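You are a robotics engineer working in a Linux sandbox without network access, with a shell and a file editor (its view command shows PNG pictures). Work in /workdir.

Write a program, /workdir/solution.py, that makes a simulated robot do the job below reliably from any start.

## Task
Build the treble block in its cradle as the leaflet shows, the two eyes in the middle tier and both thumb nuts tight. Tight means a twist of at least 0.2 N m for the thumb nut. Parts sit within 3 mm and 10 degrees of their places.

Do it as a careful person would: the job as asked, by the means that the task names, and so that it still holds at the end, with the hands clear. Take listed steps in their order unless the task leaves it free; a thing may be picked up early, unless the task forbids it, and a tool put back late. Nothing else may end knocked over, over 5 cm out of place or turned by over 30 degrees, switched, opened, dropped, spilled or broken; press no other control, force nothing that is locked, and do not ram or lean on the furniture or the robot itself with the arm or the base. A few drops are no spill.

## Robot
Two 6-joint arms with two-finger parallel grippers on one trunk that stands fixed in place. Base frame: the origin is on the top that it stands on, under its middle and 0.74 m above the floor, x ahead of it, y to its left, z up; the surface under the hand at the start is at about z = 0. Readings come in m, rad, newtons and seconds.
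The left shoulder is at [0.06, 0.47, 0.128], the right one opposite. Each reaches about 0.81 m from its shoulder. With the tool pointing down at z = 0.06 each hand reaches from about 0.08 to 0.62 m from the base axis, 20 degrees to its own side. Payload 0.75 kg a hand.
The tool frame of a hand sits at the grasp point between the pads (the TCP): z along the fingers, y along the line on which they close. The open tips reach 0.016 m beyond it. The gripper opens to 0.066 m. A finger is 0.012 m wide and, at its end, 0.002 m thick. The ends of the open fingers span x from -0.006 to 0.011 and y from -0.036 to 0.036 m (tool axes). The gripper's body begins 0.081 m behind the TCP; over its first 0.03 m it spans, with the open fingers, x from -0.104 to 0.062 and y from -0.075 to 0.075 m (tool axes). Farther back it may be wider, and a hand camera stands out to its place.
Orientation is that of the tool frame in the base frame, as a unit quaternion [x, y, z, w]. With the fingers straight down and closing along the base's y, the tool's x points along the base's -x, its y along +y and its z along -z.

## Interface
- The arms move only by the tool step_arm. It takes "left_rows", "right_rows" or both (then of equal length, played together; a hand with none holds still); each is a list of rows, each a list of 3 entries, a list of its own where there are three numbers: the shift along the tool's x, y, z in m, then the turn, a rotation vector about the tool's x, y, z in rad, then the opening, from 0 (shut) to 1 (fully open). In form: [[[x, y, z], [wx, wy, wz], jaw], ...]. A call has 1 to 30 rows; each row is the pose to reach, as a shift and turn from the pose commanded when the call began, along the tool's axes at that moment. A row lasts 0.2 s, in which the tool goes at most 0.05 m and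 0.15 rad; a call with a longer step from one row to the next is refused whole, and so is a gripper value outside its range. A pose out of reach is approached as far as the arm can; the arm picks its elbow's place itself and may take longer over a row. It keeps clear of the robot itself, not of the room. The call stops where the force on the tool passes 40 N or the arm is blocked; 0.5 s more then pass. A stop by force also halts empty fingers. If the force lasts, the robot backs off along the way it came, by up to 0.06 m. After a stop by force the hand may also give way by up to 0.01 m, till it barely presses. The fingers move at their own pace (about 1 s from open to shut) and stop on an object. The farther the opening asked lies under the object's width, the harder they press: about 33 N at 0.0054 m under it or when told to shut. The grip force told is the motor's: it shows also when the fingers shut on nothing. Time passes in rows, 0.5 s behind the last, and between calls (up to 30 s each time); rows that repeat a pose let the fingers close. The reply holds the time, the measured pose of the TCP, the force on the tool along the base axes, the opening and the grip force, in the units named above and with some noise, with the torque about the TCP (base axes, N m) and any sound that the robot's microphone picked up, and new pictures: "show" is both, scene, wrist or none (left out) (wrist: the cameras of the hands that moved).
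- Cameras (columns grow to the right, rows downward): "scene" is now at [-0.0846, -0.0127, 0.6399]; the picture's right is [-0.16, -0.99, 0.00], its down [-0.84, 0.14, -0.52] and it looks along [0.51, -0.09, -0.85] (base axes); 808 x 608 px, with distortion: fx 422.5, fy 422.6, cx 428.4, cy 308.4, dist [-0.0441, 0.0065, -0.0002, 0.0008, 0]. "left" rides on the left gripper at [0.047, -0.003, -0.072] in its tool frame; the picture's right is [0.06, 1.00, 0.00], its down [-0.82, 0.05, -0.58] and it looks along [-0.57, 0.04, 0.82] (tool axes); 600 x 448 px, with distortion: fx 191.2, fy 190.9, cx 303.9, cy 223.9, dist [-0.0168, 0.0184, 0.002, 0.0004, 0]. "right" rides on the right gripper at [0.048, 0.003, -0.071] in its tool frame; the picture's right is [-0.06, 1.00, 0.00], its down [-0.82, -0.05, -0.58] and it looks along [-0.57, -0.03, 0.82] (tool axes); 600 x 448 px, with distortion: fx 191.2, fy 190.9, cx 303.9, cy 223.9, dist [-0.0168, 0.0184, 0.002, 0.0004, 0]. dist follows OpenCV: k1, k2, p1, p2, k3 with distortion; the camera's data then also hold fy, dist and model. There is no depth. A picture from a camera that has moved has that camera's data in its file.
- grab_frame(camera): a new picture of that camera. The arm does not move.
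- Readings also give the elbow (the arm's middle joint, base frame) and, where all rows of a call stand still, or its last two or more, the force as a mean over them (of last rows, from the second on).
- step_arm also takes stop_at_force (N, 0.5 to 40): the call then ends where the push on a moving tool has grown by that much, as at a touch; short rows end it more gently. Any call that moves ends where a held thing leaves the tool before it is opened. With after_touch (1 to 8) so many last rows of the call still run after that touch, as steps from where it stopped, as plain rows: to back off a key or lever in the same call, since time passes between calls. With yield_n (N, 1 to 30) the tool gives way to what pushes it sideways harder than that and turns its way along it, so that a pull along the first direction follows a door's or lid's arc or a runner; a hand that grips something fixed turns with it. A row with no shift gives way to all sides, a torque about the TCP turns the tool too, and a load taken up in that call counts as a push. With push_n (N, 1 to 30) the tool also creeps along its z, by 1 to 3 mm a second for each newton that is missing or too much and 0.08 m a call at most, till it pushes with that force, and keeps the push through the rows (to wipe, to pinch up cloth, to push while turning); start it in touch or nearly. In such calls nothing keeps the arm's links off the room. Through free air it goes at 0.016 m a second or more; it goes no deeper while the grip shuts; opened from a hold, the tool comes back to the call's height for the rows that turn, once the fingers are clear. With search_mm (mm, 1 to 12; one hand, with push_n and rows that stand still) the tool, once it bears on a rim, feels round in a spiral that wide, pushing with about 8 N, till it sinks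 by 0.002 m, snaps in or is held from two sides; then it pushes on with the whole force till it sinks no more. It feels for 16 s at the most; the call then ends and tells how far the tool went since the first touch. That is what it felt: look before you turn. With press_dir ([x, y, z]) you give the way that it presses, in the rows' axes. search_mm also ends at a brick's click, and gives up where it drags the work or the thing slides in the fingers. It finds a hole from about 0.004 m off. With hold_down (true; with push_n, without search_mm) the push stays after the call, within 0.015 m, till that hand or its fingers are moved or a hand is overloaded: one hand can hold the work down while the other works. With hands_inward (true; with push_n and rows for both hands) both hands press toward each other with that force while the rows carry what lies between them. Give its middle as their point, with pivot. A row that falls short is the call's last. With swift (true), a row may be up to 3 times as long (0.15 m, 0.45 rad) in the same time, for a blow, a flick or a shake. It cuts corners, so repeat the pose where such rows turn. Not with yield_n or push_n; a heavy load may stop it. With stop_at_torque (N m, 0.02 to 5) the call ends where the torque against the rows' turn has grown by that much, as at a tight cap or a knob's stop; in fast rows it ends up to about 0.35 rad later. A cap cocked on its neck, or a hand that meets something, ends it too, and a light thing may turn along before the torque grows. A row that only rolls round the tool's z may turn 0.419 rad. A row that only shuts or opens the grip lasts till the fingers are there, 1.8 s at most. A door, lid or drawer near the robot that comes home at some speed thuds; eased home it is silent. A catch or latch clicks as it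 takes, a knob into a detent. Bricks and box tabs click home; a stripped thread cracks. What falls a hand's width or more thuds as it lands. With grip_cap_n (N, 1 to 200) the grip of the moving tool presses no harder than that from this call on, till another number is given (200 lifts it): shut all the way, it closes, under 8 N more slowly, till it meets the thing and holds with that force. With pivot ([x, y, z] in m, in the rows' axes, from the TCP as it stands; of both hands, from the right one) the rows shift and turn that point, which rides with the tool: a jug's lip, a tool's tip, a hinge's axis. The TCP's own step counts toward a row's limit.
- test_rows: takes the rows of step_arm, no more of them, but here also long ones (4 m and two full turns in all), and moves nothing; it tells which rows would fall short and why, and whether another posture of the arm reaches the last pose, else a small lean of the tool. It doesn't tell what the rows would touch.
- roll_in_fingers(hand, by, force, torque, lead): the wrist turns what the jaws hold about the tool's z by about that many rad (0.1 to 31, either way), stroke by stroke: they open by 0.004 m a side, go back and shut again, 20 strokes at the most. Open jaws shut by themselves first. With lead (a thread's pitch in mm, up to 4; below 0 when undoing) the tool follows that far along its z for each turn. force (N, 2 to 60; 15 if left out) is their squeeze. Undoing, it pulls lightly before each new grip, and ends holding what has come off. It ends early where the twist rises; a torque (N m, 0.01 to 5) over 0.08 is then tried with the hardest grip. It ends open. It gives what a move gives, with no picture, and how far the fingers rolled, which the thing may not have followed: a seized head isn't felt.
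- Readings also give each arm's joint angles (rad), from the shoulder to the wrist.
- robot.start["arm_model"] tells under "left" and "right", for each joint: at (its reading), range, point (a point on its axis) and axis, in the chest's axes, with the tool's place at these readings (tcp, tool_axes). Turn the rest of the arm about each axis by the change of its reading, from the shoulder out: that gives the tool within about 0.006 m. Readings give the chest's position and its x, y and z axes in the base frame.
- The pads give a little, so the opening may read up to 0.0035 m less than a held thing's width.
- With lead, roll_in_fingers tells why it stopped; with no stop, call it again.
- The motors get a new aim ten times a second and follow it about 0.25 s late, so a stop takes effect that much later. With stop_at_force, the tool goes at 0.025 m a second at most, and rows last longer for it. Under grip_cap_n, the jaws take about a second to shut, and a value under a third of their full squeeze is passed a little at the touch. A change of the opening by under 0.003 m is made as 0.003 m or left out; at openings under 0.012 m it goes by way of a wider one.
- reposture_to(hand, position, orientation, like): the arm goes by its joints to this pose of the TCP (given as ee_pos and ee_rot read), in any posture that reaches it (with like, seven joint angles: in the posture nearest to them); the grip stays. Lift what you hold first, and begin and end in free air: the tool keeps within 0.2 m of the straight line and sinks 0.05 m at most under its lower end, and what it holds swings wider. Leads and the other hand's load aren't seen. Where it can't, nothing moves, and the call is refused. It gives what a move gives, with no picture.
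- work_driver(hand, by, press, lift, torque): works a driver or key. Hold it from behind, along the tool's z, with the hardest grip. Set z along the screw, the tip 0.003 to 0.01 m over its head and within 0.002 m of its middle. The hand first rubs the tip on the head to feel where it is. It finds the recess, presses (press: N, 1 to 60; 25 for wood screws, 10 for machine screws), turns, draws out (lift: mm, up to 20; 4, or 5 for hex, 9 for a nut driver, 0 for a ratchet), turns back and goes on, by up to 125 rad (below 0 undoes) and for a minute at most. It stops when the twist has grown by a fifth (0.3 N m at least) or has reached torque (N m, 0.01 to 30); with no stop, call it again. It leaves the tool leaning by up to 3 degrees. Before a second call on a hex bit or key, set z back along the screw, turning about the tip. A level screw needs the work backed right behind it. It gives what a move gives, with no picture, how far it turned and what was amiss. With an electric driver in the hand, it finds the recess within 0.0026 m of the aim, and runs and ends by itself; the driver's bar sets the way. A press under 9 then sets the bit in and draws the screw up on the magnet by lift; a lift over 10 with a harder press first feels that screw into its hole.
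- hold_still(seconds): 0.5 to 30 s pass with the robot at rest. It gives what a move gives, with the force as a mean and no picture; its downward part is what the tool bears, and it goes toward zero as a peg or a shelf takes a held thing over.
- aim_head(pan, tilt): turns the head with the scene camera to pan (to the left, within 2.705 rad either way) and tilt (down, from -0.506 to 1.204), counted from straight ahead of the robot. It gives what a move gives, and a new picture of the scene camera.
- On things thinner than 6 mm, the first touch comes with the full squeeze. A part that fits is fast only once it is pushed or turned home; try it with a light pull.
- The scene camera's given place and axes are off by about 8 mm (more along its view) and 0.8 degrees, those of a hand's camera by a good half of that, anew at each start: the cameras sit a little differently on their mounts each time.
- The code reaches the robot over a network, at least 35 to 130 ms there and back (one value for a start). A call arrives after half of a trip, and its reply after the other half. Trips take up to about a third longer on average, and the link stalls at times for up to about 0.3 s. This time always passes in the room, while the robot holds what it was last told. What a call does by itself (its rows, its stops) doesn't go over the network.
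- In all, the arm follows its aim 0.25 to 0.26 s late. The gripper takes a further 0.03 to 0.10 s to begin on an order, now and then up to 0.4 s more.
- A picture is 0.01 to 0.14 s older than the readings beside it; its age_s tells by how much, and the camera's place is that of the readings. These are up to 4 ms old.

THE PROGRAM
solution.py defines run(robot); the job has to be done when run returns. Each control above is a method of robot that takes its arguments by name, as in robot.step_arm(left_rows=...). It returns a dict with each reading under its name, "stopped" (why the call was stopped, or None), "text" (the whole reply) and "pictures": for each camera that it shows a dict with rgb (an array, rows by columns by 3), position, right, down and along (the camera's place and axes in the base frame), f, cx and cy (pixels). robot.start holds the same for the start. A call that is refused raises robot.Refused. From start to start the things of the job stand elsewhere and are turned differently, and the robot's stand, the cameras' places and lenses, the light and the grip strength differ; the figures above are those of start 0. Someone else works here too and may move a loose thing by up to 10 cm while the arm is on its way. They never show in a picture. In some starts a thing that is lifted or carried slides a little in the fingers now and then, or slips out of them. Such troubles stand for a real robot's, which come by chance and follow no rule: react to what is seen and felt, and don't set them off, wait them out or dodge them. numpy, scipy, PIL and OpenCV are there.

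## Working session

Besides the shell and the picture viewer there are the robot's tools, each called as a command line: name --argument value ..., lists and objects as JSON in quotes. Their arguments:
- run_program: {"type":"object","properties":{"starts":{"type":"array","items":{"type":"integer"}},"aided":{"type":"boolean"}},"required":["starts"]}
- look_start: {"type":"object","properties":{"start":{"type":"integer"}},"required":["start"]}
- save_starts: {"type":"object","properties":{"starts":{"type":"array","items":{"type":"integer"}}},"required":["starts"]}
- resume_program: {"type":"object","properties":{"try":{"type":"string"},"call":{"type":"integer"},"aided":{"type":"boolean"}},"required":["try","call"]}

Start 0 reads:
t: 0.0
left_ee_pos: [0.3528, 0.026, 0.2125]
left_ee_rot: [0.001, 1.0, 0.005, -0.004]
left_contact_force: [0.8, -0.6, 0.7]
left_wrist_torque: [0.01, -0.01, 0.02]
left_gripper_width: 0.066
left_grasp_force: 0.1
left_joint angles: [0.988, 0.852, 0.0, 0.267, 0.0, 2.037, 0.984]
left_elbow: [0.206, 0.249, 0.2809]
right_ee_pos: [0.3195, -0.2708, 0.2955]
right_ee_rot: [-0.001, 1.0, -0.003, -0.003]
right_contact_force: [-0.7, -0.1, 0.2]
right_wrist_torque: [-0.02, 0.0, -0.05]
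right_gripper_width: 0.066
right_grasp_force: 0.0
right_joint angles: [0.654, -0.079, 0.0, 1.436, 0.0, 1.794, 0.653]
right_elbow: [0.088, -0.448, 0.4319]
chest position: [0.0001, -0.0, 0.1281]
chest axes: [[1.0, 0.0004, 0.0], [-0.0004, 1.0, 0.0], [0.0, 0.0, 1.0]]
head pan, tilt: [-0.166, 1.021]
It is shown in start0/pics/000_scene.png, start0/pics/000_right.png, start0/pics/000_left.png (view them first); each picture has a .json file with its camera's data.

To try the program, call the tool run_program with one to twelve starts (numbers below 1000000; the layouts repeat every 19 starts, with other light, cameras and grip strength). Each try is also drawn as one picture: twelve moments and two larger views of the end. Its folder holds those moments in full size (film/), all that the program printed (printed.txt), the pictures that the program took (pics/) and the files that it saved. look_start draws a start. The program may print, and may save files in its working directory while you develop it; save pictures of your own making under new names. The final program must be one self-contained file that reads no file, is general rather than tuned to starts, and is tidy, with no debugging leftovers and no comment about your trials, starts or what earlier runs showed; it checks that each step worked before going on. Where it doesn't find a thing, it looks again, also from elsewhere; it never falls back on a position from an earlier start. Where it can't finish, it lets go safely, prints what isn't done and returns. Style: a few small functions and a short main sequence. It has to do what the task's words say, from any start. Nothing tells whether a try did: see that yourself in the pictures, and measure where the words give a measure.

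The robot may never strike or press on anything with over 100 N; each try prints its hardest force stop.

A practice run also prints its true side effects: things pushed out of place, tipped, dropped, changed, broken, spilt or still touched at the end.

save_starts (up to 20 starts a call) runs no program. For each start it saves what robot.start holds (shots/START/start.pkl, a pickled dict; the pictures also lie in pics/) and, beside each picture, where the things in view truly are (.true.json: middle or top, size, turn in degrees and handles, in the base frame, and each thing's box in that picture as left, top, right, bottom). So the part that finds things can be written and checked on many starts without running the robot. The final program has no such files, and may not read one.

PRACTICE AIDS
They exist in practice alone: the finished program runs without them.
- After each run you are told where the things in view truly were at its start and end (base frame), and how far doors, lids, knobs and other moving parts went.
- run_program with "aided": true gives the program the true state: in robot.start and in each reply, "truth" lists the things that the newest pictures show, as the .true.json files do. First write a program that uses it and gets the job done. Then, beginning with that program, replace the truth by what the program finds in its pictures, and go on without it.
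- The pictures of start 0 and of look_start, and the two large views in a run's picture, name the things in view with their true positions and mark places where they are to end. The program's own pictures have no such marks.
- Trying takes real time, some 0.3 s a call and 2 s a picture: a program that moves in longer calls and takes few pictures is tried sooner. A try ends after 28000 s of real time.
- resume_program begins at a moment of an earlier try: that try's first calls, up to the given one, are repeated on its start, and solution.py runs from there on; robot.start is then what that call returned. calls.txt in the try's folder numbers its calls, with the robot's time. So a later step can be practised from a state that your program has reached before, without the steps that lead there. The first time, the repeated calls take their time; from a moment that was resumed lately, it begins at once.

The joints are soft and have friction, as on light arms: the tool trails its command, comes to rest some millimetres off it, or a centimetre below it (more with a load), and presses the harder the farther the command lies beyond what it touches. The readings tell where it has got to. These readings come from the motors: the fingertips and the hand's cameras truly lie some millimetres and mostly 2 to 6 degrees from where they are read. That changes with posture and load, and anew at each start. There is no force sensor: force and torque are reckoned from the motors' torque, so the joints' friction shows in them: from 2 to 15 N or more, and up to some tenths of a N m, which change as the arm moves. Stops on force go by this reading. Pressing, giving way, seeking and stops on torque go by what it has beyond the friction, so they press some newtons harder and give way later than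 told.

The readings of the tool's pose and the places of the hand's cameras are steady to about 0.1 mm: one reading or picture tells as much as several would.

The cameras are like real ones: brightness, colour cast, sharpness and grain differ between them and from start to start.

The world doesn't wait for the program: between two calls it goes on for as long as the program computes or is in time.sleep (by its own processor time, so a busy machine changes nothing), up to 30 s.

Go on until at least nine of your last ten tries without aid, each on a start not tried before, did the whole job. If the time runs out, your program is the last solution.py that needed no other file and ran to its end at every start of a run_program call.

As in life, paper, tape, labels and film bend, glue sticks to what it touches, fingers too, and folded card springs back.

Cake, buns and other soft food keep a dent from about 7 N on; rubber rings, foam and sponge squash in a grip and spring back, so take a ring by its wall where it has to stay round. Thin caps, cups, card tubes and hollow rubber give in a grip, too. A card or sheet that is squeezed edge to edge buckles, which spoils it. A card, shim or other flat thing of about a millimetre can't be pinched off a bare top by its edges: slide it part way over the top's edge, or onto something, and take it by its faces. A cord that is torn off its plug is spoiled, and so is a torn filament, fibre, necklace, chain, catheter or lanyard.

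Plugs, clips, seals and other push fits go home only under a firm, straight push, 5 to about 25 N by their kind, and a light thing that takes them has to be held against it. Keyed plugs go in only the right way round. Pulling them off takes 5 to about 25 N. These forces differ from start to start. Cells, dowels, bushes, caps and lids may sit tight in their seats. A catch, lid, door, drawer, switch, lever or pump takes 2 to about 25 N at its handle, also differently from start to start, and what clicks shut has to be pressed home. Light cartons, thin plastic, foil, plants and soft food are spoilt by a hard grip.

```bash
cd /workdir; ls -laR . | head -50; cat start0/pics/*.json; nproc; free -g; python3 -V
```

```text
.:
total 16
drwxr-xr-x  4 agent agent 4096 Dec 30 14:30 .
drwxr-xr-x 22 root  root  4096 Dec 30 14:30 ..
drwxr-xr-x  2 agent agent 4096 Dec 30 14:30 pics
drwxr-xr-x  3 agent agent 4096 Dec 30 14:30 start0

./pics:
total 8
drwxr-xr-x 2 agent agent 4096 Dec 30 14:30 .
drwxr-xr-x 4 agent agent 4096 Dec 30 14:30 ..

./start0:
total 12
drwxr-xr-x 3 agent agent 4096 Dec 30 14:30 .
drwxr-xr-x 4 agent agent 4096 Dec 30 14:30 ..
drwxr-xr-x 2 agent agent 4096 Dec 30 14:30 pics

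./start0/pics:
total 1424
drwxr-xr-x 2 agent agent   4096 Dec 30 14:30 .
drwxr-xr-x 3 agent agent   4096 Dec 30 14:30 ..
-rw-r--r-- 1 agent agent    273 Jan  1  1970 000_left.json
-rw-r--r-- 1 agent agent 401678 Jan  1  1970 000_left.png
-rw-r--r-- 1 agent agent    278 Jan  1  1970 000_right.json
-rw-r--r-- 1 agent agent 336940 Jan  1  1970 000_right.png
-rw-r--r-- 1 agent agent    278 Jan  1  1970 000_scene.json
-rw-r--r-- 1 agent agent 690777 Jan  1  1970 000_scene.png
{"position": [0.3063, 0.0219, 0.2841], "right": [-0.059, 0.9982, 0.0118], "down": [0.821, 0.0418, 0.5695], "along": [0.5679, 0.0433, -0.8219], "f": 191.2, "cx": 303.9, "cy": 223.9, "fy": 190.9, "dist": [-0.0168, 0.0184, 0.002, 0.0004, 0], "model": "radial", "age_s": 0.052}{"position": [0.2736, -0.2673, 0.3678], "right": [0.0567, 0.9984, -0.0062], "down": [0.8208, -0.0431, 0.5696], "along": [0.5684, -0.0375, -0.8219], "f": 191.2, "cx": 303.9, "cy": 223.9, "fy": 190.9, "dist": [-0.0168, 0.0184, 0.002, 0.0004, 0], "model": "radial", "age_s": 0.026}{"position": [-0.0846, -0.0127, 0.6399], "right": [-0.1644, -0.9864, 0.0], "down": [-0.8413, 0.1402, -0.522], "along": [0.5149, -0.0858, -0.853], "f": 422.5, "cx": 428.4, "cy": 308.4, "fy": 422.6, "dist": [-0.0441, 0.0065, -0.0002, 0.0008, 0], "model": "radial", "age_s": 0.031}2
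               total        used        free      shared  buff/cache   available
Mem:               3           0           3           0           0           3
Swap:              0           0           0
Python 3.13.15
```

View /workdir/start0/pics/000_scene.png

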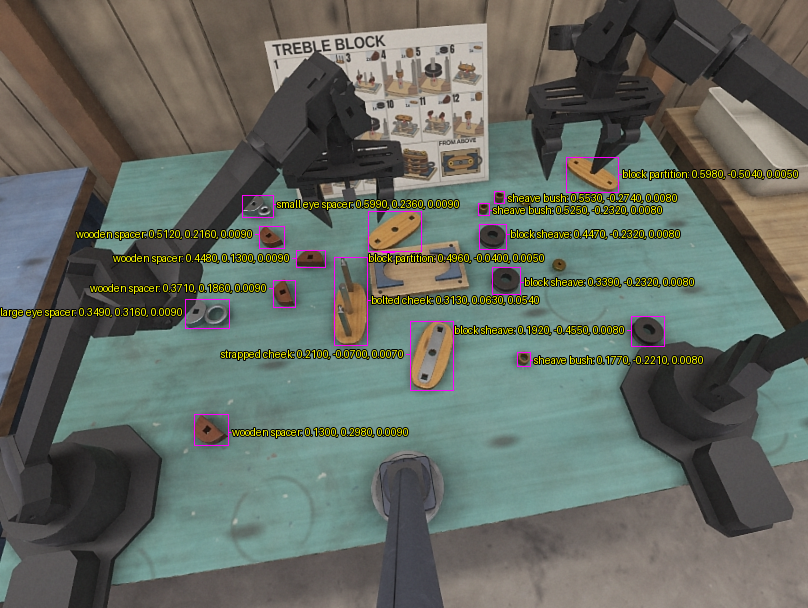

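View /workdir/start0/pics/000_left.png

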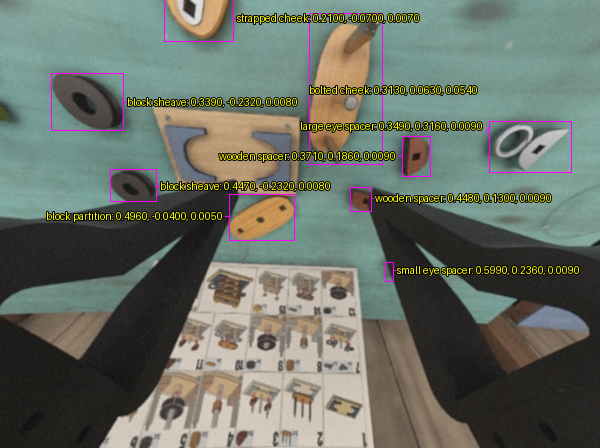

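View /workdir/start0/pics/000_right.png

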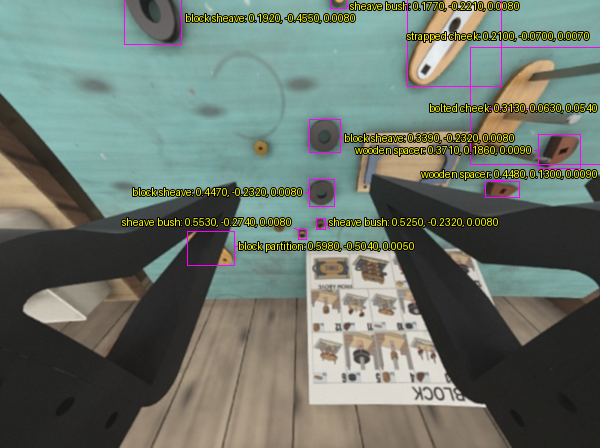

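save_starts --starts '[0,1,2,3,4,5,6,7,8,9,10,11,12,13,14,15,16,17,18]'

```text
shots/0: start.pkl, pics/000_scene.true.json, pics/000_right.true.json, pics/000_left.true.json
shots/1: start.pkl, pics/000_scene.true.json, pics/000_right.true.json, pics/000_left.true.json
shots/2: start.pkl, pics/000_scene.true.json, pics/000_right.true.json, pics/000_left.true.json
shots/3: start.pkl, pics/000_scene.true.json, pics/000_right.true.json, pics/000_left.true.json
shots/4: start.pkl, pics/000_scene.true.json, pics/000_right.true.json, pics/000_left.true.json
shots/5: start.pkl, pics/000_scene.true.json, pics/000_right.true.json, pics/000_left.true.json
shots/6: start.pkl, pics/000_scene.true.json, pics/000_right.true.json, pics/000_left.true.json
shots/7: start.pkl, pics/000_scene.true.json, pics/000_right.true.json, pics/000_left.true.json
shots/8: start.pkl, pics/000_scene.true.json, pics/000_right.true.json, pics/000_left.true.json
shots/9: start.pkl, pics/000_scene.true.json, pics/000_right.true.json, pics/000_left.true.json
shots/10: start.pkl, pics/000_scene.true.json, pics/000_right.true.json, pics/000_left.true.json
shots/11: start.pkl, pics/000_scene.true.json, pics/000_right.true.json, pics/000_left.true.json
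shots/12: start.pkl, pics/000_scene.true.json, pics/000_right.true.json, pics/000_left.true.json
shots/13: start.pkl, pics/000_scene.true.json, pics/000_right.true.json, pics/000_left.true.json
shots/14: start.pkl, pics/000_scene.true.json, pics/000_right.true.json, pics/000_left.true.json
shots/15: start.pkl, pics/000_scene.true.json, pics/000_right.true.json, pics/000_left.true.json
shots/16: start.pkl, pics/000_scene.true.json, pics/000_right.true.json, pics/000_left.true.json
shots/17: start.pkl, pics/000_scene.true.json, pics/000_right.true.json, pics/000_left.true.json
shots/18: start.pkl, pics/000_scene.true.json, pics/000_right.true.json, pics/000_left.true.json
```

```bash
cd /workdir; ls shots/0 shots/0/pics; cat shots/0/pics/000_scene.true.json; echo; python3 -c "
import pickle,pprint
d=pickle.load(open('shots/0/start.pkl','rb'))
for k,v in d.items():
    if k=='pictures':
        for c,p in v.items(): print(c,{kk:(vv if kk!='rgb' else vv.shape) for kk,vv in p.items()})
    else: print(k,repr(v))
"; pip list 2>/dev/null
```

```text
shots/0:
pics
start.pkl

shots/0/pics:
000_left.json
000_left.png
000_left.true.json
000_right.json
000_right.png
000_right.true.json
000_scene.json
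000_scene.png
000_scene.true.json
{"time_s": 0.0, "things": [{"name": "bolted cheek", "centre": [0.313, 0.063, 0.054], "size": [0.126, 0.058, 0.109], "yaw": -6.0, "tilt": 0, "foot_top_z": [0.0, 0.109], "box": [334, 257, 367, 345]}, {"name": "wooden spacer", "centre": [0.448, 0.13, 0.009], "size": [0.028, 0.053, 0.017], "yaw": -10.0, "tilt": 0, "foot_top_z": [0.0, 0.017], "box": [296, 250, 325, 267]}, {"name": "wooden spacer", "centre": [0.512, 0.216, 0.009], "size": [0.028, 0.053, 0.017], "yaw": 129.0, "tilt": 0, "foot_top_z": [0.0, 0.017], "box": [259, 226, 284, 248]}, {"name": "sheave bush", "centre": [0.525, -0.232, 0.008], "size": [0.02, 0.02, 0.016], "yaw": 172.0, "tilt": 0, "foot_top_z": [0.0, 0.016], "box": [478, 203, 489, 215]}, {"name": "block sheave", "centre": [0.447, -0.232, 0.008], "size": [0.052, 0.052, 0.016], "yaw": -64.0, "tilt": 0, "foot_top_z": [0.0, 0.016], "box": [479, 224, 506, 249]}, {"name": "block partition", "centre": [0.598, -0.504, 0.005], "size": [0.126, 0.058, 0.01], "yaw": -145.0, "tilt": 0, "foot_top_z": [0.0, 0.01], "box": [566, 157, 618, 192]}, {"name": "large eye spacer", "centre": [0.349, 0.316, 0.009], "size": [0.067, 0.053, 0.017], "yaw": -102.0, "tilt": 0, "foot_top_z": [0.0, 0.017], "box": [185, 299, 229, 328]}, {"name": "small eye spacer", "centre": [0.599, 0.236, 0.009], "size": [0.053, 0.053, 0.017], "yaw": -130.0, "tilt": 0, "foot_top_z": [0.0, 0.017], "box": [242, 195, 273, 217]}, {"name": "sheave bush", "centre": [0.553, -0.274, 0.008], "size": [0.02, 0.02, 0.016], "yaw": -46.0, "tilt": 0, "foot_top_z": [0.0, 0.016], "box": [494, 191, 504, 203]}, {"name": "block sheave", "centre": [0.339, -0.232, 0.008], "size": [0.052, 0.052, 0.016], "yaw": -116.0, "tilt": 0, "foot_top_z": [0.0, 0.016], "box": [492, 267, 520, 294]}, {"name":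 "block partition", "centre": [0.496, -0.04, 0.005], "size": [0.126, 0.058, 0.01], "yaw": 124.0, "tilt": 0, "foot_top_z": [0.0, 0.01], "box": [368, 211, 421, 251]}, {"name": "wooden spacer", "centre": [0.371, 0.186, 0.009], "size": [0.028, 0.053, 0.017], "yaw": 107.0, "tilt": 0, "foot_top_z": [0.0, 0.017], "box": [273, 280, 295, 307]}, {"name": "wooden spacer", "centre": [0.13, 0.298, 0.009], "size": [0.028, 0.053, 0.017], "yaw": 138.0, "tilt": 0, "foot_top_z": [0.0, 0.017], "box": [194, 414, 228, 445]}, {"name": "sheave bush", "centre": [0.177, -0.221, 0.008], "size": [0.02, 0.02, 0.016], "yaw": 124.0, "tilt": 0, "foot_top_z": [0.0, 0.016], "box": [517, 352, 530, 366]}, {"name": "block sheave", "centre": [0.192, -0.455, 0.008], "size": [0.052, 0.052, 0.016], "yaw": 32.0, "tilt": 0, "foot_top_z": [0.0, 0.016], "box": [631, 316, 664, 346]}, {"name": "strapped cheek", "centre": [0.21, -0.07, 0.007], "size": [0.126, 0.058, 0.014], "yaw": 154.0, "tilt": 0, "foot_top_z": [0.0, 0.014], "box": [410, 321, 453, 390]}]}
stopped None
text 't: 0.0\nleft_ee_pos: [0.3528, 0.026, 0.2125]\nleft_ee_rot: [0.001, 1.0, 0.005, -0.004]\nleft_contact_force: [0.8, -0.6, 0.7]\nleft_wrist_torque: [0.01, -0.01, 0.02]\nleft_gripper_width: 0.066\nleft_grasp_force: 0.1\nleft_joint angles: [0.988, 0.852, 0.0, 0.267, 0.0, 2.037, 0.984]\nleft_elbow: [0.206, 0.249, 0.2809]\nright_ee_pos: [0.3195, -0.2708, 0.2955]\nright_ee_rot: [-0.001, 1.0, -0.003, -0.003]\nright_contact_force: [-0.7, -0.1, 0.2]\nright_wrist_torque: [-0.02, 0.0, -0.05]\nright_gripper_width: 0.066\nright_grasp_force: 0.0\nright_joint angles: [0.654, -0.079, 0.0, 1.436, 0.0, 1.794, 0.653]\nright_elbow: [0.088, -0.448, 0.4319]\nchest position: [0.0001, -0.0, 0.1281]\nchest axes: [[1.0, 0.0004, 0.0], [-0.0004, 1.0, 0.0], [0.0, 0.0, 1.0]]\nhead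 pan, tilt: [-0.166, 1.021]'
t 0.0
left_ee_pos [0.3528, 0.026, 0.2125]
left_ee_rot [0.001, 1.0, 0.005, -0.004]
left_contact_force [0.8, -0.6, 0.7]
left_wrist_torque [0.01, -0.01, 0.02]
left_gripper_width 0.066
left_grasp_force 0.1
left_joint angles [0.988, 0.852, 0.0, 0.267, 0.0, 2.037, 0.984]
left_elbow [0.206, 0.249, 0.2809]
right_ee_pos [0.3195, -0.2708, 0.2955]
right_ee_rot [-0.001, 1.0, -0.003, -0.003]
right_contact_force [-0.7, -0.1, 0.2]
right_wrist_torque [-0.02, 0.0, -0.05]
right_gripper_width 0.066
right_grasp_force 0.0
right_joint angles [0.654, -0.079, 0.0, 1.436, 0.0, 1.794, 0.653]
right_elbow [0.088, -0.448, 0.4319]
chest position [0.0001, -0.0, 0.1281]
chest axes [[1.0, 0.0004, 0.0], [-0.0004, 1.0, 0.0], [0.0, 0.0, 1.0]]
head pan, tilt [-0.166, 1.021]
scene {'position': array([-0.0846, -0.0127,  0.6399]), 'right': array([-0.1644, -0.9864,  0.    ]), 'down': array([-0.8413,  0.1402, -0.522 ]), 'along': array([ 0.5149, -0.0858, -0.853 ]), 'f': 422.5, 'cx': 428.4, 'cy': 308.4, 'fy': 422.6, 'dist': array([-0.0441,  0.0065, -0.0002,  0.0008,  0.    ]), 'model': 'radial', 'age_s': 0.031, 'rgb': (608, 808, 3)}
right {'position': array([ 0.2736, -0.2673,  0.3678]), 'right': array([ 0.0567,  0.9984, -0.0062]), 'down': array([ 0.8208, -0.0431,  0.5696]), 'along': array([ 0.5684, -0.0375, -0.8219]), 'f': 191.2, 'cx': 303.9, 'cy': 223.9, 'fy': 190.9, 'dist': array([-0.0168,  0.0184,  0.002 ,  0.0004,  0.    ]), 'model': 'radial', 'age_s': 0.026, 'rgb': (448, 600, 3)}
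left {'position': array([0.3063, 0.0219, 0.2841]), 'right': array([-0.059 ,  0.9982,  0.0118]), 'down': array([0.821 , 0.0418, 0.5695]), 'along': array([ 0.5679,  0.0433, -0.8219]), 'f': 191.2, 'cx': 303.9, 'cy': 223.9, 'fy': 190.9, 'dist': array([-0.0168,  0.0184,  0.002 ,  0.0004,  0.    ]), 'model': 'radial', 'age_s': 0.052, 'rgb': (448, 600, 3)}
arm_model {'left': {'at': [0.98768, 0.85102, 0.0, 0.26738, 0.00035, 2.03662, 0.98506], 'range': [[-3.05433, 3.05433], [-1.81514, 1.22173], [0.0, 0.0], [0.03491, 3.10669], [-3.05433, 3.05433], [-1.8326, 2.19911], [-3.05433, 3.05433]], 'point': [[0.06, 0.47, -0.048], [0.06, 0.47, 0.0], [0.06, 0.47, 0.0], [0.2058, 0.2489, 0.153], [0.3049, 0.0988, 0.2404], [0.3544, 0.0237, 0.2841], [0.3536, 0.0248, 0.1794]], 'axis': [[0.0, 0.0, -1.0], [0.8347, 0.5507, 0.0], [0.0, 0.0, 0.0], [0.8347, 0.5507, 0.0], [-0.4953, 0.7508, -0.4371], [0.8348, 0.5506, -0.0003], [0.0076, -0.0111, 0.9999]], 'slides': [False, False, False, False, False, False, False], 'tcp': [0.353, 0.0259, 0.0844], 'tool_axes': [[-1.0, 0.0018, 0.0069], [0.0019, 0.9999, 0.0111], [-0.0068, 0.0111, -0.9999]]}, 'right': {'at': [0.6552, -0.07924, 0.0, 1.4371, -0.0007, 1.79333, 0.65275], 'range': [[-3.05433, 3.05433], [-1.81514, 1.22173], [0.0, 0.0], [0.03491, 3.10669], [-3.05433, 3.05433], [-1.8326, 2.19911], [-3.05433, 3.05433]], 'point': [[0.06, -0.47, -0.048], [0.06, -0.47, 0.0], [0.06, -0.47, 0.0], [0.0882, -0.4483, 0.3038], [0.2432, -0.3292, 0.3461], [0.3207, -0.2696, 0.3672], [0.32, -0.2703, 0.2625]], 'axis': [[0.0, 0.0, 1.0], [-0.6094, 0.7929, 0.0], [0.0, 0.0, 0.0], [-0.6094, 0.7929, 0.0], [0.775, 0.5956, 0.2114], [-0.6093, 0.793, -0.0007], [-0.0072, -0.0064, -1.0]], 'slides': [False, False, False, False, False, False, False], 'tcp': [0.3194, -0.2709, 0.1675], 'tool_axes':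 [[-1.0, -0.0015, 0.0064], [-0.0016, 1.0, -0.0064], [-0.0064, -0.0064, -1.0]]}}
```

```bash
cd /workdir; python3 -c "
import numpy, scipy, PIL, cv2; print(numpy.__version__, scipy.__version__, PIL.__version__, cv2.__version__)
import pkgutil; print([m.name for m in pkgutil.iter_modules() if 'site-packages' in str(m.module_finder.path)])
"; which gcc g++ cc clang; lscpu | head -30
mkdir -p w; python3 -c "
import cv2, numpy as np
ims=[cv2.imread(f'shots/{i}/pics/000_scene.png') for i in range(19)]
print([i.shape for i in ims])
for k in range(0,19,4):
    g=[cv2.resize(i,(808,608)) for i in ims[k:k+4]]
    while len(g)<4: g.append(g[0]*0)
    cv2.imwrite(f'w/m{k//4}.png',np.vstack([np.hstack(g[:2]),np.hstack(g[2:])]))
"
```

```text
2.3.5 1.16.1 12.3.0 4.12.0
['OpenGL', 'PIL', 'absl', 'etils', 'fsspec', 'glfw', 'importlib_resources', 'mujoco', 'numpy', 'scipy', 'typing_extensions', 'zipp']
[(608, 808, 3), (608, 808, 3), (608, 808, 3), (608, 808, 3), (608, 808, 3), (608, 808, 3), (608, 808, 3), (608, 808, 3), (608, 808, 3), (608, 808, 3), (608, 808, 3), (608, 808, 3), (608, 808, 3), (608, 808, 3), (608, 808, 3), (608, 808, 3), (608, 808, 3), (608, 808, 3), (608, 808, 3)]which: no gcc in (/usr/local/sbin:/usr/local/bin:/usr/sbin:/usr/bin:/sbin:/bin)
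which: no g++ in (/usr/local/sbin:/usr/local/bin:/usr/sbin:/usr/bin:/sbin:/bin)
which: no cc in (/usr/local/sbin:/usr/local/bin:/usr/sbin:/usr/bin:/sbin:/bin)
which: no clang in (/usr/local/sbin:/usr/local/bin:/usr/sbin:/usr/bin:/sbin:/bin)
bash: lscpu: command not found
```

View /workdir/w/m0.png

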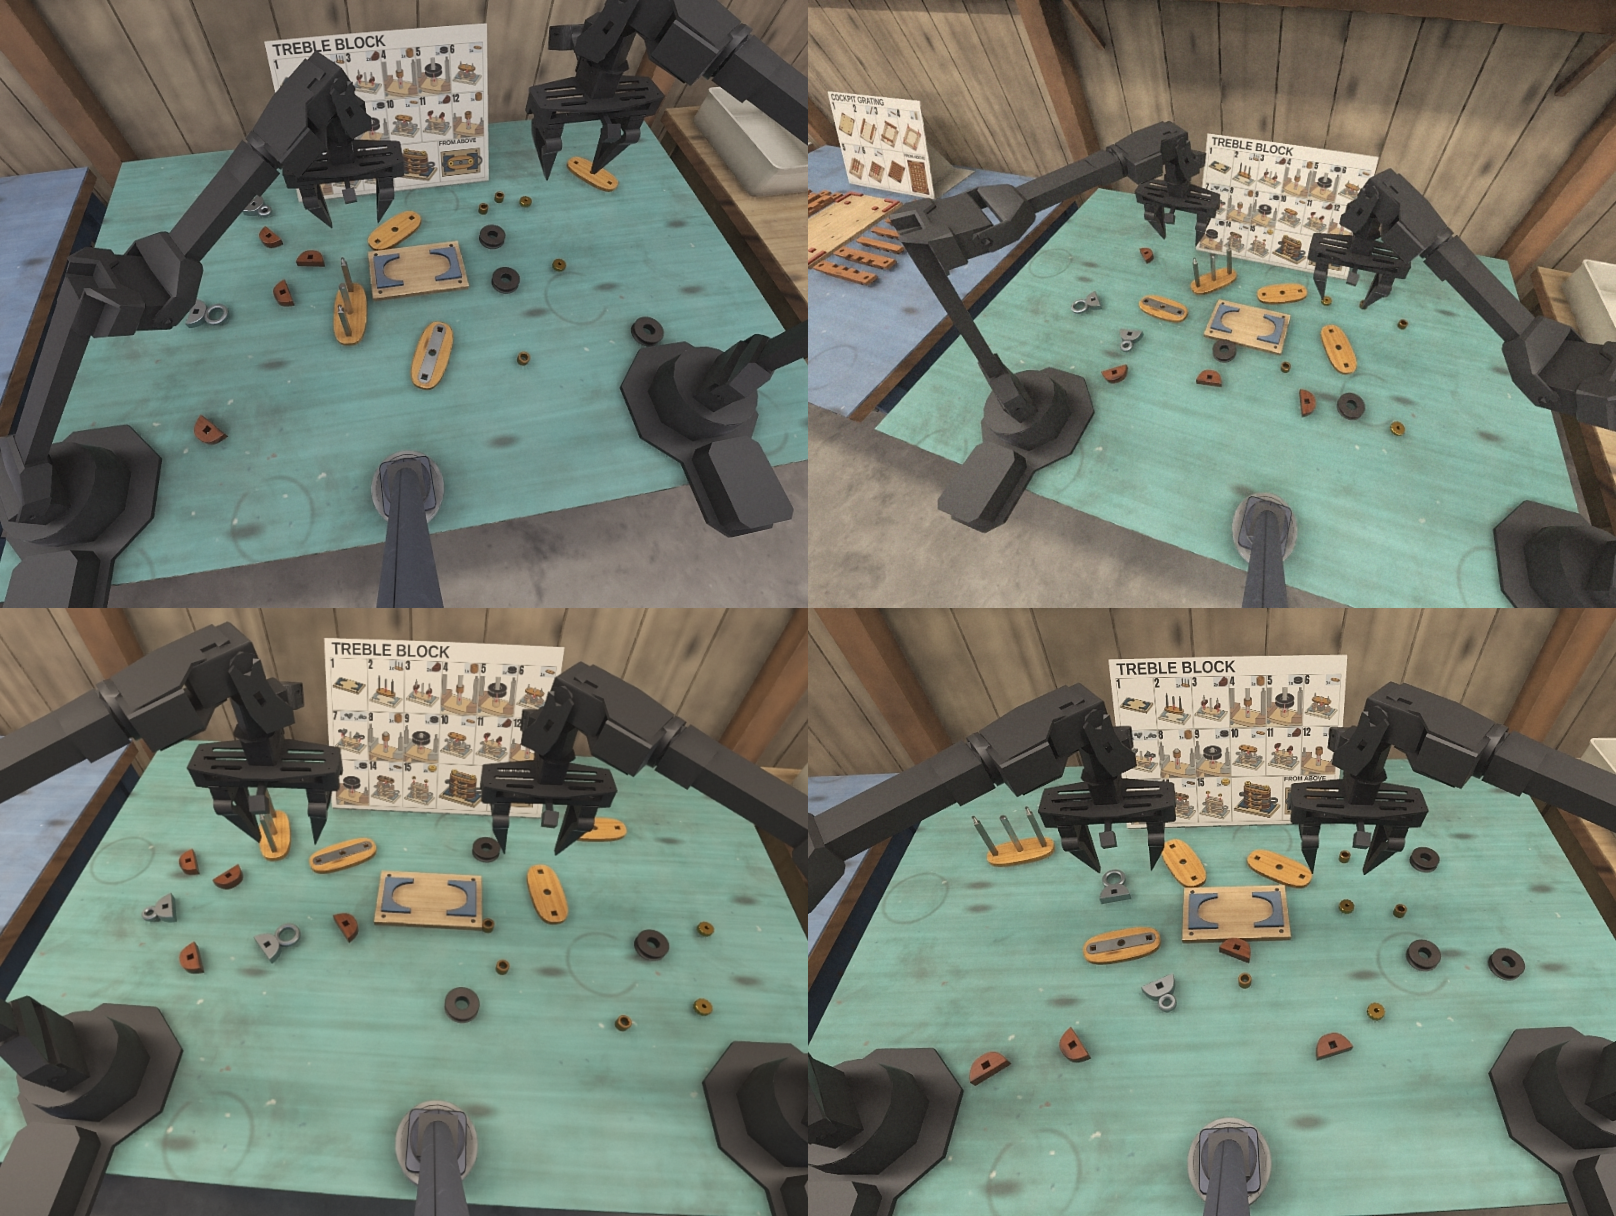

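View /workdir/w/m1.png

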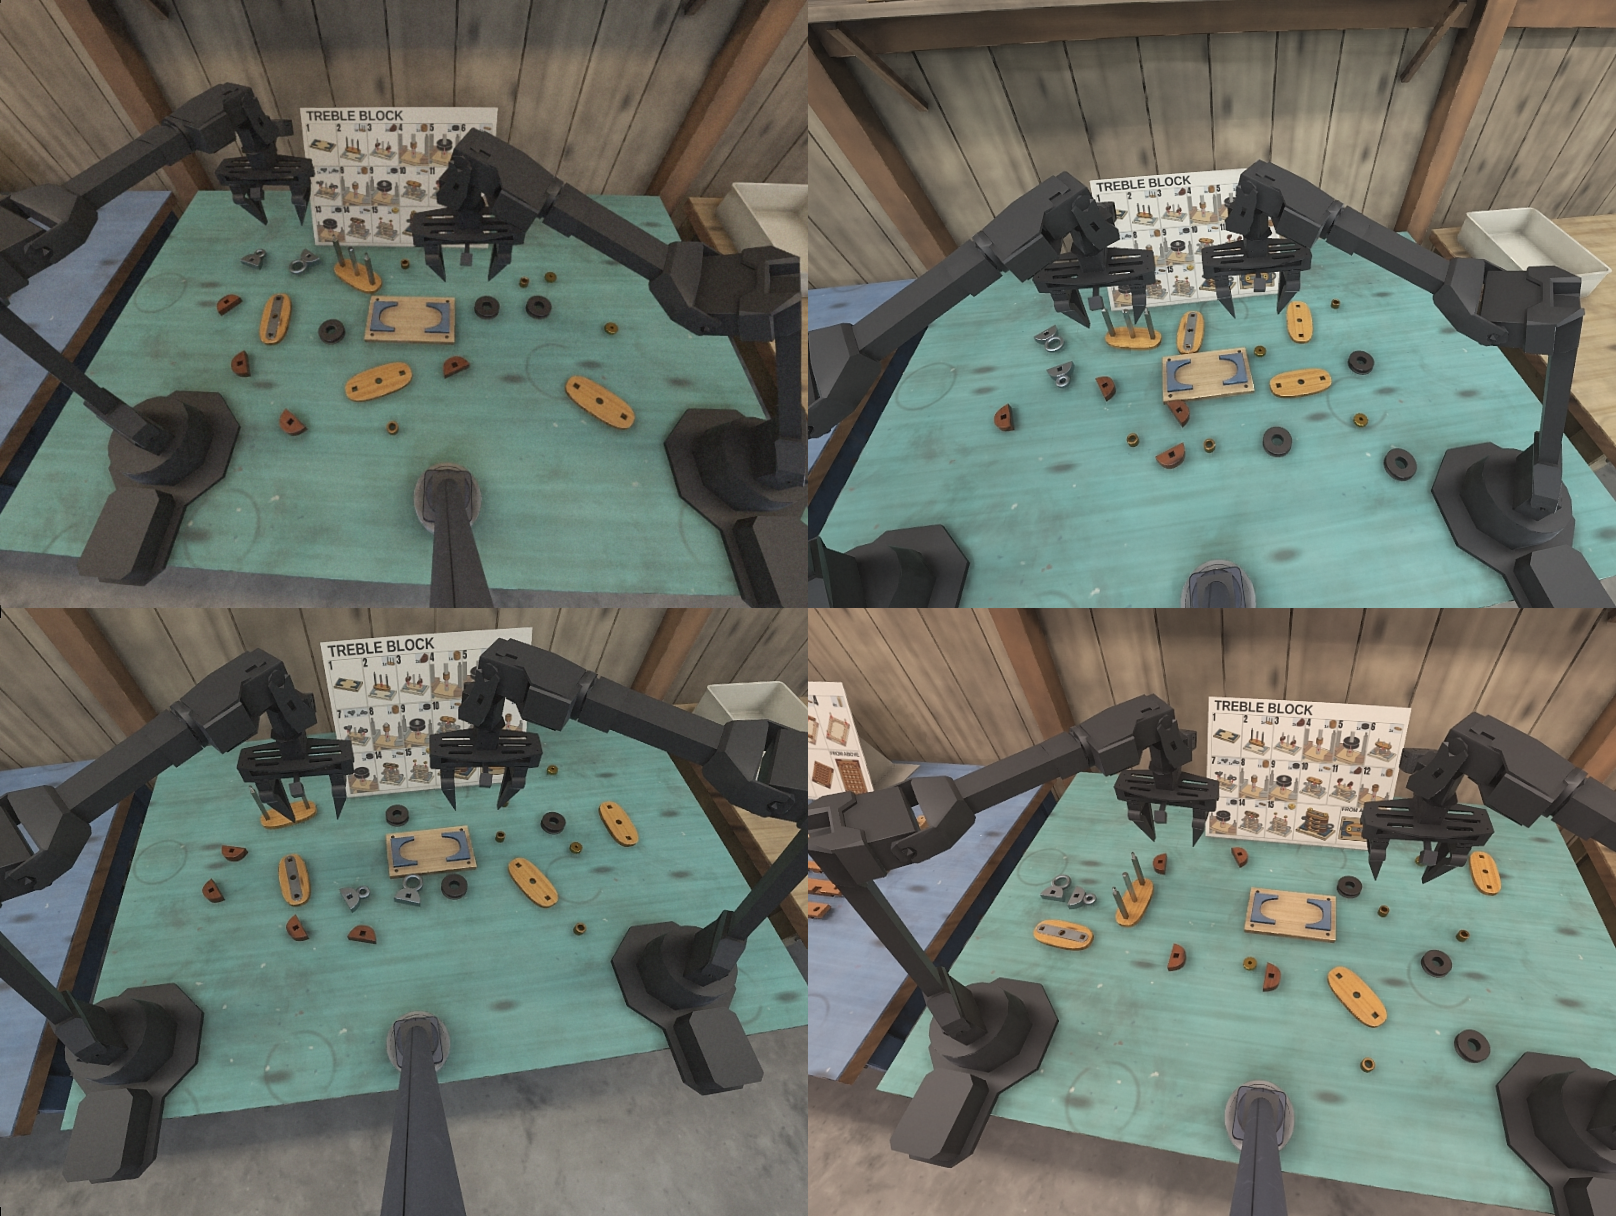

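```bash
cd /workdir; python3 -c "
import json,pickle,collections,numpy as np
A=collections.defaultdict(list)
for i in range(19):
    s={}
    for c in ['scene','left','right']:
        for t in json.load(open(f'shots/{i}/pics/000_{c}.true.json'))['things']:
            s[(t['name'],tuple(t['centre']))]=t
    d=pickle.load(open(f'shots/{i}/start.pkl','rb'))
    print(i,len(s),d['left_ee_pos'],d['right_ee_pos'],d['head pan, tilt'],d['chest position'],d['pictures']['scene']['position'],d['pictures']['scene']['f'],d['pictures']['left']['f'])
    for k,t in s.items(): A[t['name']].append(t['centre']+t['size']+[t['yaw'],t['tilt']])
for n,v in A.items():
    v=np.array(v); print(n,len(v),v.min(0),v.max(0))
"
```

```text
0 16 [0.3528, 0.026, 0.2125] [0.3195, -0.2708, 0.2955] [-0.166, 1.021] [0.0001, -0.0, 0.1281] [-0.0846 -0.0127  0.6399] 422.5 191.2
1 16 [0.4212, 0.2861, 0.2142] [0.3518, -0.0422, 0.2129] [0.281, 0.897] [-0.0, 0.0, 0.128] [-0.0809  0.0228  0.6541] 347.1 191.2
2 16 [0.2943, 0.1972, 0.2621] [0.3394, -0.101, 0.2136] [0.066, 0.977] [0.0, 0.0, 0.1279] [-0.0833  0.0051  0.6477] 462.7 191.2
3 16 [0.3319, 0.1248, 0.214] [0.3201, -0.1529, 0.2138] [-0.038, 0.976] [0.0002, 0.0, 0.1279] [-0.083  -0.003   0.6479] 461.7 191.2
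4 16 [0.4153, 0.3037, 0.2145] [0.289, -0.0181, 0.2126] [0.042, 0.948] [-0.0001, -0.0, 0.128] [-0.0811  0.0032  0.65  ] 374.9 191.2
5 16 [0.3348, 0.1169, 0.2591] [0.3387, -0.1028, 0.248] [-0.15, 0.81] [-0.0001, 0.0002, 0.1282] [-0.0736 -0.0131  0.6615] 387.0 191.2
6 16 [0.3362, 0.1119, 0.214] [0.3262, -0.138, 0.2138] [-0.127, 1.094] [-0.0002, -0.0, 0.1279] [-0.0922 -0.0087  0.6392] 372.6 191.2
7 16 [0.371, 0.1941, 0.2146] [0.3137, -0.1648, 0.2456] [0.157, 0.951] [-0.0002, -0.0001, 0.1279] [-0.0824  0.0123  0.6496] 384.2 191.2
8 16 [0.3599, 0.2142, 0.2369] [0.2745, -0.0931, 0.2142] [0.105, 0.925] [-0.0001, 0.0001, 0.1281] [-0.08    0.0084  0.6519] 393.4 191.2
9 16 [0.3447, 0.0817, 0.2137] [0.2899, -0.204, 0.3147] [0.054, 1.042] [-0.0, 0.0, 0.1281] [-0.0879  0.0039  0.6428] 446.7 191.2
10 16 [0.3144, 0.1639, 0.2416] [0.375, -0.1849, 0.2144] [0.185, 0.901] [-0.0001, 0.0002, 0.1279] [-0.0793  0.015   0.6538] 351.9 191.2
11 16 [0.3054, 0.1801, 0.2458] [0.3434, -0.0853, 0.2137] [0.197, 1.105] [-0.0002, -0.0, 0.1279] [-0.0938  0.0132  0.6386] 381.1 191.2
12 16 [0.3428, 0.0904, 0.2139] [0.3089, -0.1734, 0.2502] [0.077, 0.958] [0.0002, -0.0, 0.1282] [-0.082   0.0059  0.6492] 420.6 191.2
13 16 [0.3473, 0.0709, 0.2128] [0.3297, -0.2575, 0.2153] [-0.019, 1.049] [-0.0, 0.0001, 0.128] [-0.0882 -0.0014  0.6423] 413.2 191.2
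14 16 [0.3961, 0.4699, 0.2047] [0.3443, -0.4479, 0.3141] [-0.159, 0.972] [0.0, -0.0001, 0.1281] [-0.0837 -0.0122  0.6481] 405.2 191.2
15 16 [0.3412, 0.097, 0.2135] [0.3775, -0.1803, 0.2149] [-0.084, 1.084] [0.0, 0.0001, 0.1282] [-0.0911 -0.0057  0.6399] 404.7 191.2
16 16 [0.3354, 0.1154, 0.2579] [0.2828, -0.2135, 0.3031] [0.108, 0.991] [0.0001, -0.0, 0.1281] [-0.0846  0.0082  0.6466] 352.1 191.2
17 16 [0.3504, 0.0538, 0.2136] [0.2938, -0.1984, 0.3101] [-0.154, 1.059] [0.0001, -0.0001, 0.1281] [-0.0898 -0.0108  0.6417] 351.7 191.2
18 16 [0.3483, 0.0656, 0.213] [0.3641, -0.2064, 0.2148] [0.063, 1.014] [-0.0001, -0.0, 0.1279] [-0.0842  0.0048  0.6423] 361.5 191.2
bolted cheek 19 [ 2.10e-01  6.30e-02  5.40e-02  1.26e-01  5.80e-02  1.09e-01 -1.77e+02
  0.00e+00] [5.50e-01 3.90e-01 5.40e-02 1.26e-01 5.80e-02 1.09e-01 1.71e+02 0.00e+00]
wooden spacer 76 [ 8.00e-02 -1.49e-01  9.00e-03  2.80e-02  5.30e-02  1.70e-02 -1.78e+02
  0.00e+00] [6.11e-01 5.30e-01 9.00e-03 2.80e-02 5.30e-02 1.70e-02 1.71e+02 0.00e+00]
sheave bush 57 [ 5.50e-02 -5.51e-01  8.00e-03  2.00e-02  2.00e-02  1.60e-02 -1.77e+02
  0.00e+00] [6.22e-01 1.32e-01 8.00e-03 2.00e-02 2.00e-02 1.60e-02 1.72e+02 0.00e+00]
block sheave 57 [ 7.70e-02 -4.55e-01  8.00e-03  5.20e-02  5.20e-02  1.60e-02 -1.77e+02
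  0.00e+00] [6.04e-01 2.40e-01 8.00e-03 5.20e-02 5.20e-02 1.60e-02 1.78e+02 0.00e+00]
block partition 38 [ 1.48e-01 -5.04e-01  5.00e-03  1.26e-01  5.80e-02  1.00e-02 -1.58e+02
  0.00e+00] [6.11e-01 1.30e-01 5.00e-03 1.26e-01 5.80e-02 1.00e-02 1.79e+02 0.00e+00]
large eye spacer 19 [ 1.07e-01 -2.10e-02  9.00e-03  6.70e-02  5.30e-02  1.70e-02 -1.78e+02
  0.00e+00] [6.31e-01 5.32e-01 9.00e-03 6.70e-02 5.30e-02 1.70e-02 1.42e+02 0.00e+00]
small eye spacer 19 [ 1.13e-01  7.40e-02  9.00e-03  5.30e-02  5.30e-02  1.70e-02 -1.71e+02
  0.00e+00] [5.99e-01 5.80e-01 9.00e-03 5.30e-02 5.30e-02 1.70e-02 1.14e+02 0.00e+00]
strapped cheek 19 [ 1.75e-01 -1.13e-01  7.00e-03  1.26e-01  5.80e-02  1.40e-02 -1.78e+02
  0.00e+00] [5.83e-01 4.31e-01 7.00e-03 1.26e-01 5.80e-02 1.40e-02 1.79e+02 0.00e+00]
```

```bash
cd /workdir; cat > w/lib0.py <<'EOF'
import numpy as np, cv2, pickle, time
from scipy.spatial.transform import Rotation as Rot
np.set_printoptions(precision=4, suppress=True, linewidth=160)
DOWN = np.diag([-1., 1, -1])
def Rz(a): return Rot.from_rotvec([0,0,a]).as_matrix()
def Ry(a): return Rot.from_rotvec([0,a,0]).as_matrix()
def Rx(a): return Rot.from_rotvec([a,0,0]).as_matrix()
class Arm:
    def __init__(s, robot, side):
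        s.robot, s.side = robot, side
        s.take(robot.start); s.cp, s.cR, s.jaw = s.p.copy(), s.R.copy(), 1.0
    def take(s, r):
        s.r = r
        s.p = np.array(r[s.side+'_ee_pos']); s.R = Rot.from_quat(r[s.side+'_ee_rot']).as_matrix()
        s.q = np.array(r[s.side+'_joint angles']); s.F=np.array(r[s.side+'_contact_force']); s.w=r[s.side+'_gripper_width']
    def rows(s, p, R, jaw, v=0.04, w=0.14, hold=0):
        d = s.cR.T @ (np.array(p)-s.cp); rv = Rot.from_matrix(s.cR.T @ R).as_rotvec()
        n = max(1, int(np.ceil(max(np.linalg.norm(d)/v, np.linalg.norm(rv)/w))))
        rows = [[(d*k/n).tolist(), (rv*k/n).tolist(), jaw] for k in range(1, n+1)]
        return rows + [rows[-1]]*hold
    def go(s, p=None, R=None, jaw=None, v=0.04, hold=0, **kw):
        p = s.cp if p is None else np.array(p, float); R = s.cR if R is None else R
        s.jaw = s.jaw if jaw is None else jaw
        r = s.robot.step_arm(**{s.side+'_rows': s.rows(p, R, s.jaw, v, hold=hold)}, **kw)
        s.cp, s.cR = p.copy(), R.copy(); s.take(r)
        print(s.side, 't', r['t'], 'cmd', s.cp, 'err', (s.p-s.cp)*1000, 'rot', np.degrees(Rot.from_matrix(s.R@s.cR.T).as_rotvec()), 'F', s.F, 'w', s.w, r['stopped'])
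        return r
EOF
cat w/lib0.py > solution.py; cat >> solution.py <<'EOF'
def run(robot):
    L, R = Arm(robot,'left'), Arm(robot,'right')
    print([a for a in dir(robot) if not a.startswith('_')])
    print(robot.start.keys())
    r=L.go([0.25,0.40,0.3], DOWN); print(r['text']); print(r.keys())
    R.go([0.25,-0.40,0.3], DOWN)
    r=robot.aim_head(pan=0,tilt=0.6); print(r['text'])
    r=robot.aim_head(pan=0,tilt=1.0)
    # tool rolled by 180 would put the camera ahead; here pitch it forward so the camera faces the leaflet
    for z in (0.30,0.22,0.14):
        for y in (0.12,0.03,-0.06,-0.15):
            R.go([0.55,y-0.03,z], Ry(-1.2)@DOWN, show='wrist') if y<0 else None
    R.go([0.25,-0.40,0.3], DOWN)
    for z in (0.30,0.22,0.14):
        for y in (0.12,0.03):
            L.go([0.55,y-0.03,z], Ry(-1.2)@DOWN, show='wrist')
    print(robot.grab_frame(camera='left').keys())
EOF
python3 - <<'EOF'
import json,numpy as np
c=json.load(open('/workdir/shots/0/pics/000_scene.json'))
for u,v in [(489,181),(300,200)]:
    d=np.array(c['along'])+np.array(c['right'])*(u-c['cx'])/c['f']+np.array(c['down'])*(v-c['cy'])/c['f']
    p=np.array(c['position']); print(p-d*p[2]/d[2])
EOF
```

```text
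[ 0.60075111 -0.26067336  0.        ]
[0.61015441 0.145703   0.        ]
```

```bash
cd /workdir; sed -i 's/0.55,y-0.03/0.53,y-0.03/' solution.py; sed -i 's/(0.30,0.22,0.14)/(0.30,0.23,0.16)/' solution.py
```

```text
(no output)
```

run_program --starts '[2]' --aided true

```text
start 2: the program ran to its end; ended at 27 s after 18 calls; force stops 0; side effects: none; picture: runs/002_start2/film.png
truly, at the start (base frame, m): bolted cheek middle [0.524, 0.336, 0.054], turned 15.0 degrees; wooden spacer middle [0.411, 0.388, 0.009], turned -132.0 degrees; wooden spacer middle [0.326, 0.162, 0.009], turned -53.0 degrees; sheave bush middle [0.181, -0.268, 0.008], turned -57.0 degrees; block sheave middle [0.197, -0.029, 0.008], turned 55.0 degrees; block partition middle [0.418, -0.175, 0.005], turned 10.0 degrees; large eye spacer middle [0.292, 0.268, 0.009], turned -47.0 degrees; small eye spacer middle [0.333, 0.493, 0.009], turned 114.0 degrees; sheave bush middle [0.341, -0.07, 0.008], turned 167.0 degrees; block sheave middle [0.511, -0.069, 0.008], turned -48.0 degrees; block partition middle [0.583, -0.282, 0.005], turned -86.0 degrees; wooden spacer middle [0.441, 0.478, 0.009], turned 117.0 degrees; wooden spacer middle [0.244, 0.404, 0.009], turned 120.0 degrees; sheave bush middle [0.264, -0.092, 0.008], turned 142.0 degrees; block sheave middle [0.32, -0.339, 0.008], turned -80.0 degrees; strapped cheek middle [0.481, 0.196, 0.007], turned -63.0 degrees
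truly, at the end (base frame, m): bolted cheek middle [0.524, 0.336, 0.054], turned 15.0 degrees; wooden spacer middle [0.411, 0.388, 0.009], turned -132.0 degrees; wooden spacer middle [0.326, 0.162, 0.009], turned -53.0 degrees; sheave bush middle [0.181, -0.268, 0.008], turned -57.0 degrees; block sheave middle [0.197, -0.029, 0.008], turned 55.0 degrees; block partition middle [0.418, -0.175, 0.005], turned 10.0 degrees; large eye spacer middle [0.292, 0.268, 0.009], turned -47.0 degrees; small eye spacer middle [0.333, 0.493, 0.009], turned 114.0 degrees; sheave bush middle [0.341, -0.07, 0.008], turned 167.0 degrees; block sheave middle [0.511, -0.069, 0.008], turned -48.0 degrees; block partition middle [0.583, -0.282, 0.005], turned -86.0 degrees; wooden spacer middle [0.244, 0.404, 0.009], turned 120.0 degrees; sheave bush middle [0.264, -0.092, 0.008], turned 142.0 degrees; block sheave middle [0.32, -0.339, 0.008], turned -80.0 degrees; strapped cheek middle [0.481, 0.196, 0.007], turned -63.0 degrees; thumb nut middle [0.214, -0.395, 0.007], turned 63.0 degrees
ctures'])
right t 4.2 cmd [ 0.25 -0.4   0.3 ] err [ 3.6  0.3 -2.4] rot [0.6875 0.2292 0.1146] F [9.5 4.9 7. ] w 0.066 None
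t: 5.5
left_ee_pos: [0.2523, 0.4001, 0.2991]
left_ee_rot: [-0.001, 1.0, -0.003, -0.002]
left_contact_force: [8.4, -4.3, 5.8]
left_wrist_torque: [-0.05, -0.33, 0.05]
left_gripper_width: 0.066
left_grasp_force: 0.1
left_joint angles: [0.342, -0.478, 0.0, 1.789, 0.007, 1.831, 0.346]
left_elbow: [-0.0199, 0.499, 0.4221]
right_ee_pos: [0.2528, -0.4013, 0.2974]
right_ee_rot: [0.001, 1.0, 0.005, -0.003]
right_contact_force: [7.8, 5.2, 5.7]
right_wrist_torque: [0.1, -0.41, -0.06]
right_gripper_width: 0.066
right_grasp_force: 0.0
right_joint angles: [0.33, -0.478, 0.0, 1.794, 0.012, 1.827, 0.333]
right_elbow: [-0.0211, -0.4979, 0.4221]
chest position: [0.0, 0.0, 0.1279]
chest axes: [[1.0, 0.0, 0.0], [0.0, 1.0, 0.0], [0.0, 0.0, 1.0]]
head pan, tilt: [0.0, 0.599]
right t 9.6 cmd [ 0.53 -0.09  0.3 ] err [-3.7 -5.4 -0.3] rot [ 0.1642  0.9299 -0.443 ] F [-11.7 -14.7  -4.6] w 0.066 None
right t 10.7 cmd [ 0.53 -0.18  0.3 ] err [  2.    5.9 -10.8] rot [-0.4432  1.4384 -0.1643] F [11.8 13.5  2.6] w 0.066 None
right t 11.9 cmd [ 0.53 -0.09  0.23] err [-3.1 -2.5  3.5] rot [0.3486 0.6117 0.0996] F [-10.2 -14.8  -2.7] w 0.066 None
right t 13.1 cmd [ 0.53 -0.18  0.23] err [  2.6   3.7 -13.2] rot [-0.5375  1.343  -0.2289] F [10.8 13.3 -0.3] w 0.066 None
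right t 14.2 cmd [ 0.53 -0.09  0.16] err [-2.3 -2.6  1.5] rot [0.2836 0.6759 0.194 ] F [ -9.7 -14.1   1.1] w 0.066 None
right t 15.4 cmd [ 0.53 -0.18  0.16] err [  0.6   1.7 -13.3] rot [-0.4728  1.343  -0.3235] F [12.1 12.2 -3.6] w 0.066 None
right t 17.9 cmd [ 0.25 -0.4   0.3 ] err [ 2.9  0.2 -4. ] rot [0.3438 0.573  0.1146] F [ 1.3  1.4 -8.2] w 0.066 None
left t 20.8 cmd [0.53 0.09 0.3 ] err [-1.6  4.1  0. ] rot [0.0896 0.9299 0.4778] F [-12.3  15.5  -5.2] w 0.066 None
left t 22.1 cmd [0.53 0.   0.3 ] err [ 1.4  0.9 -0.1] rot [ 0.2886  0.1037 -0.219 ] F [-14.8  25.7  -9.7] w 0.066 None
left t 23.3 cmd [0.53 0.09 0.23] err [  3.3  -4.7 -16.1] rot [1.3644 1.4383 0.239 ] F [ 12.6 -18.6   0.3] w 0.066 None
left t 24.4 cmd [0.53 0.   0.23] err [2.1 2.3 0.2] rot [ 0.2886  0.2629 -0.2189] F [-13.5  23.9  -5.3] w 0.066 None
left t 25.6 cmd [0.53 0.09 0.16] err [  3.5  -3.7 -16.2] rot [1.14   1.184  0.3634] F [ 11.9 -17.   -4.4] w 0.066 None
left t 26.8 cmd [0.53 0.   0.16] err [0.9 2.2 3.7] rot [ 0.0647  0.1984 -0.0946] F [-12.9  21.6  -1. ] w 0.066 None
dict_keys(['stopped', 'text', 'taken', 'truth', 'pictures'])
```

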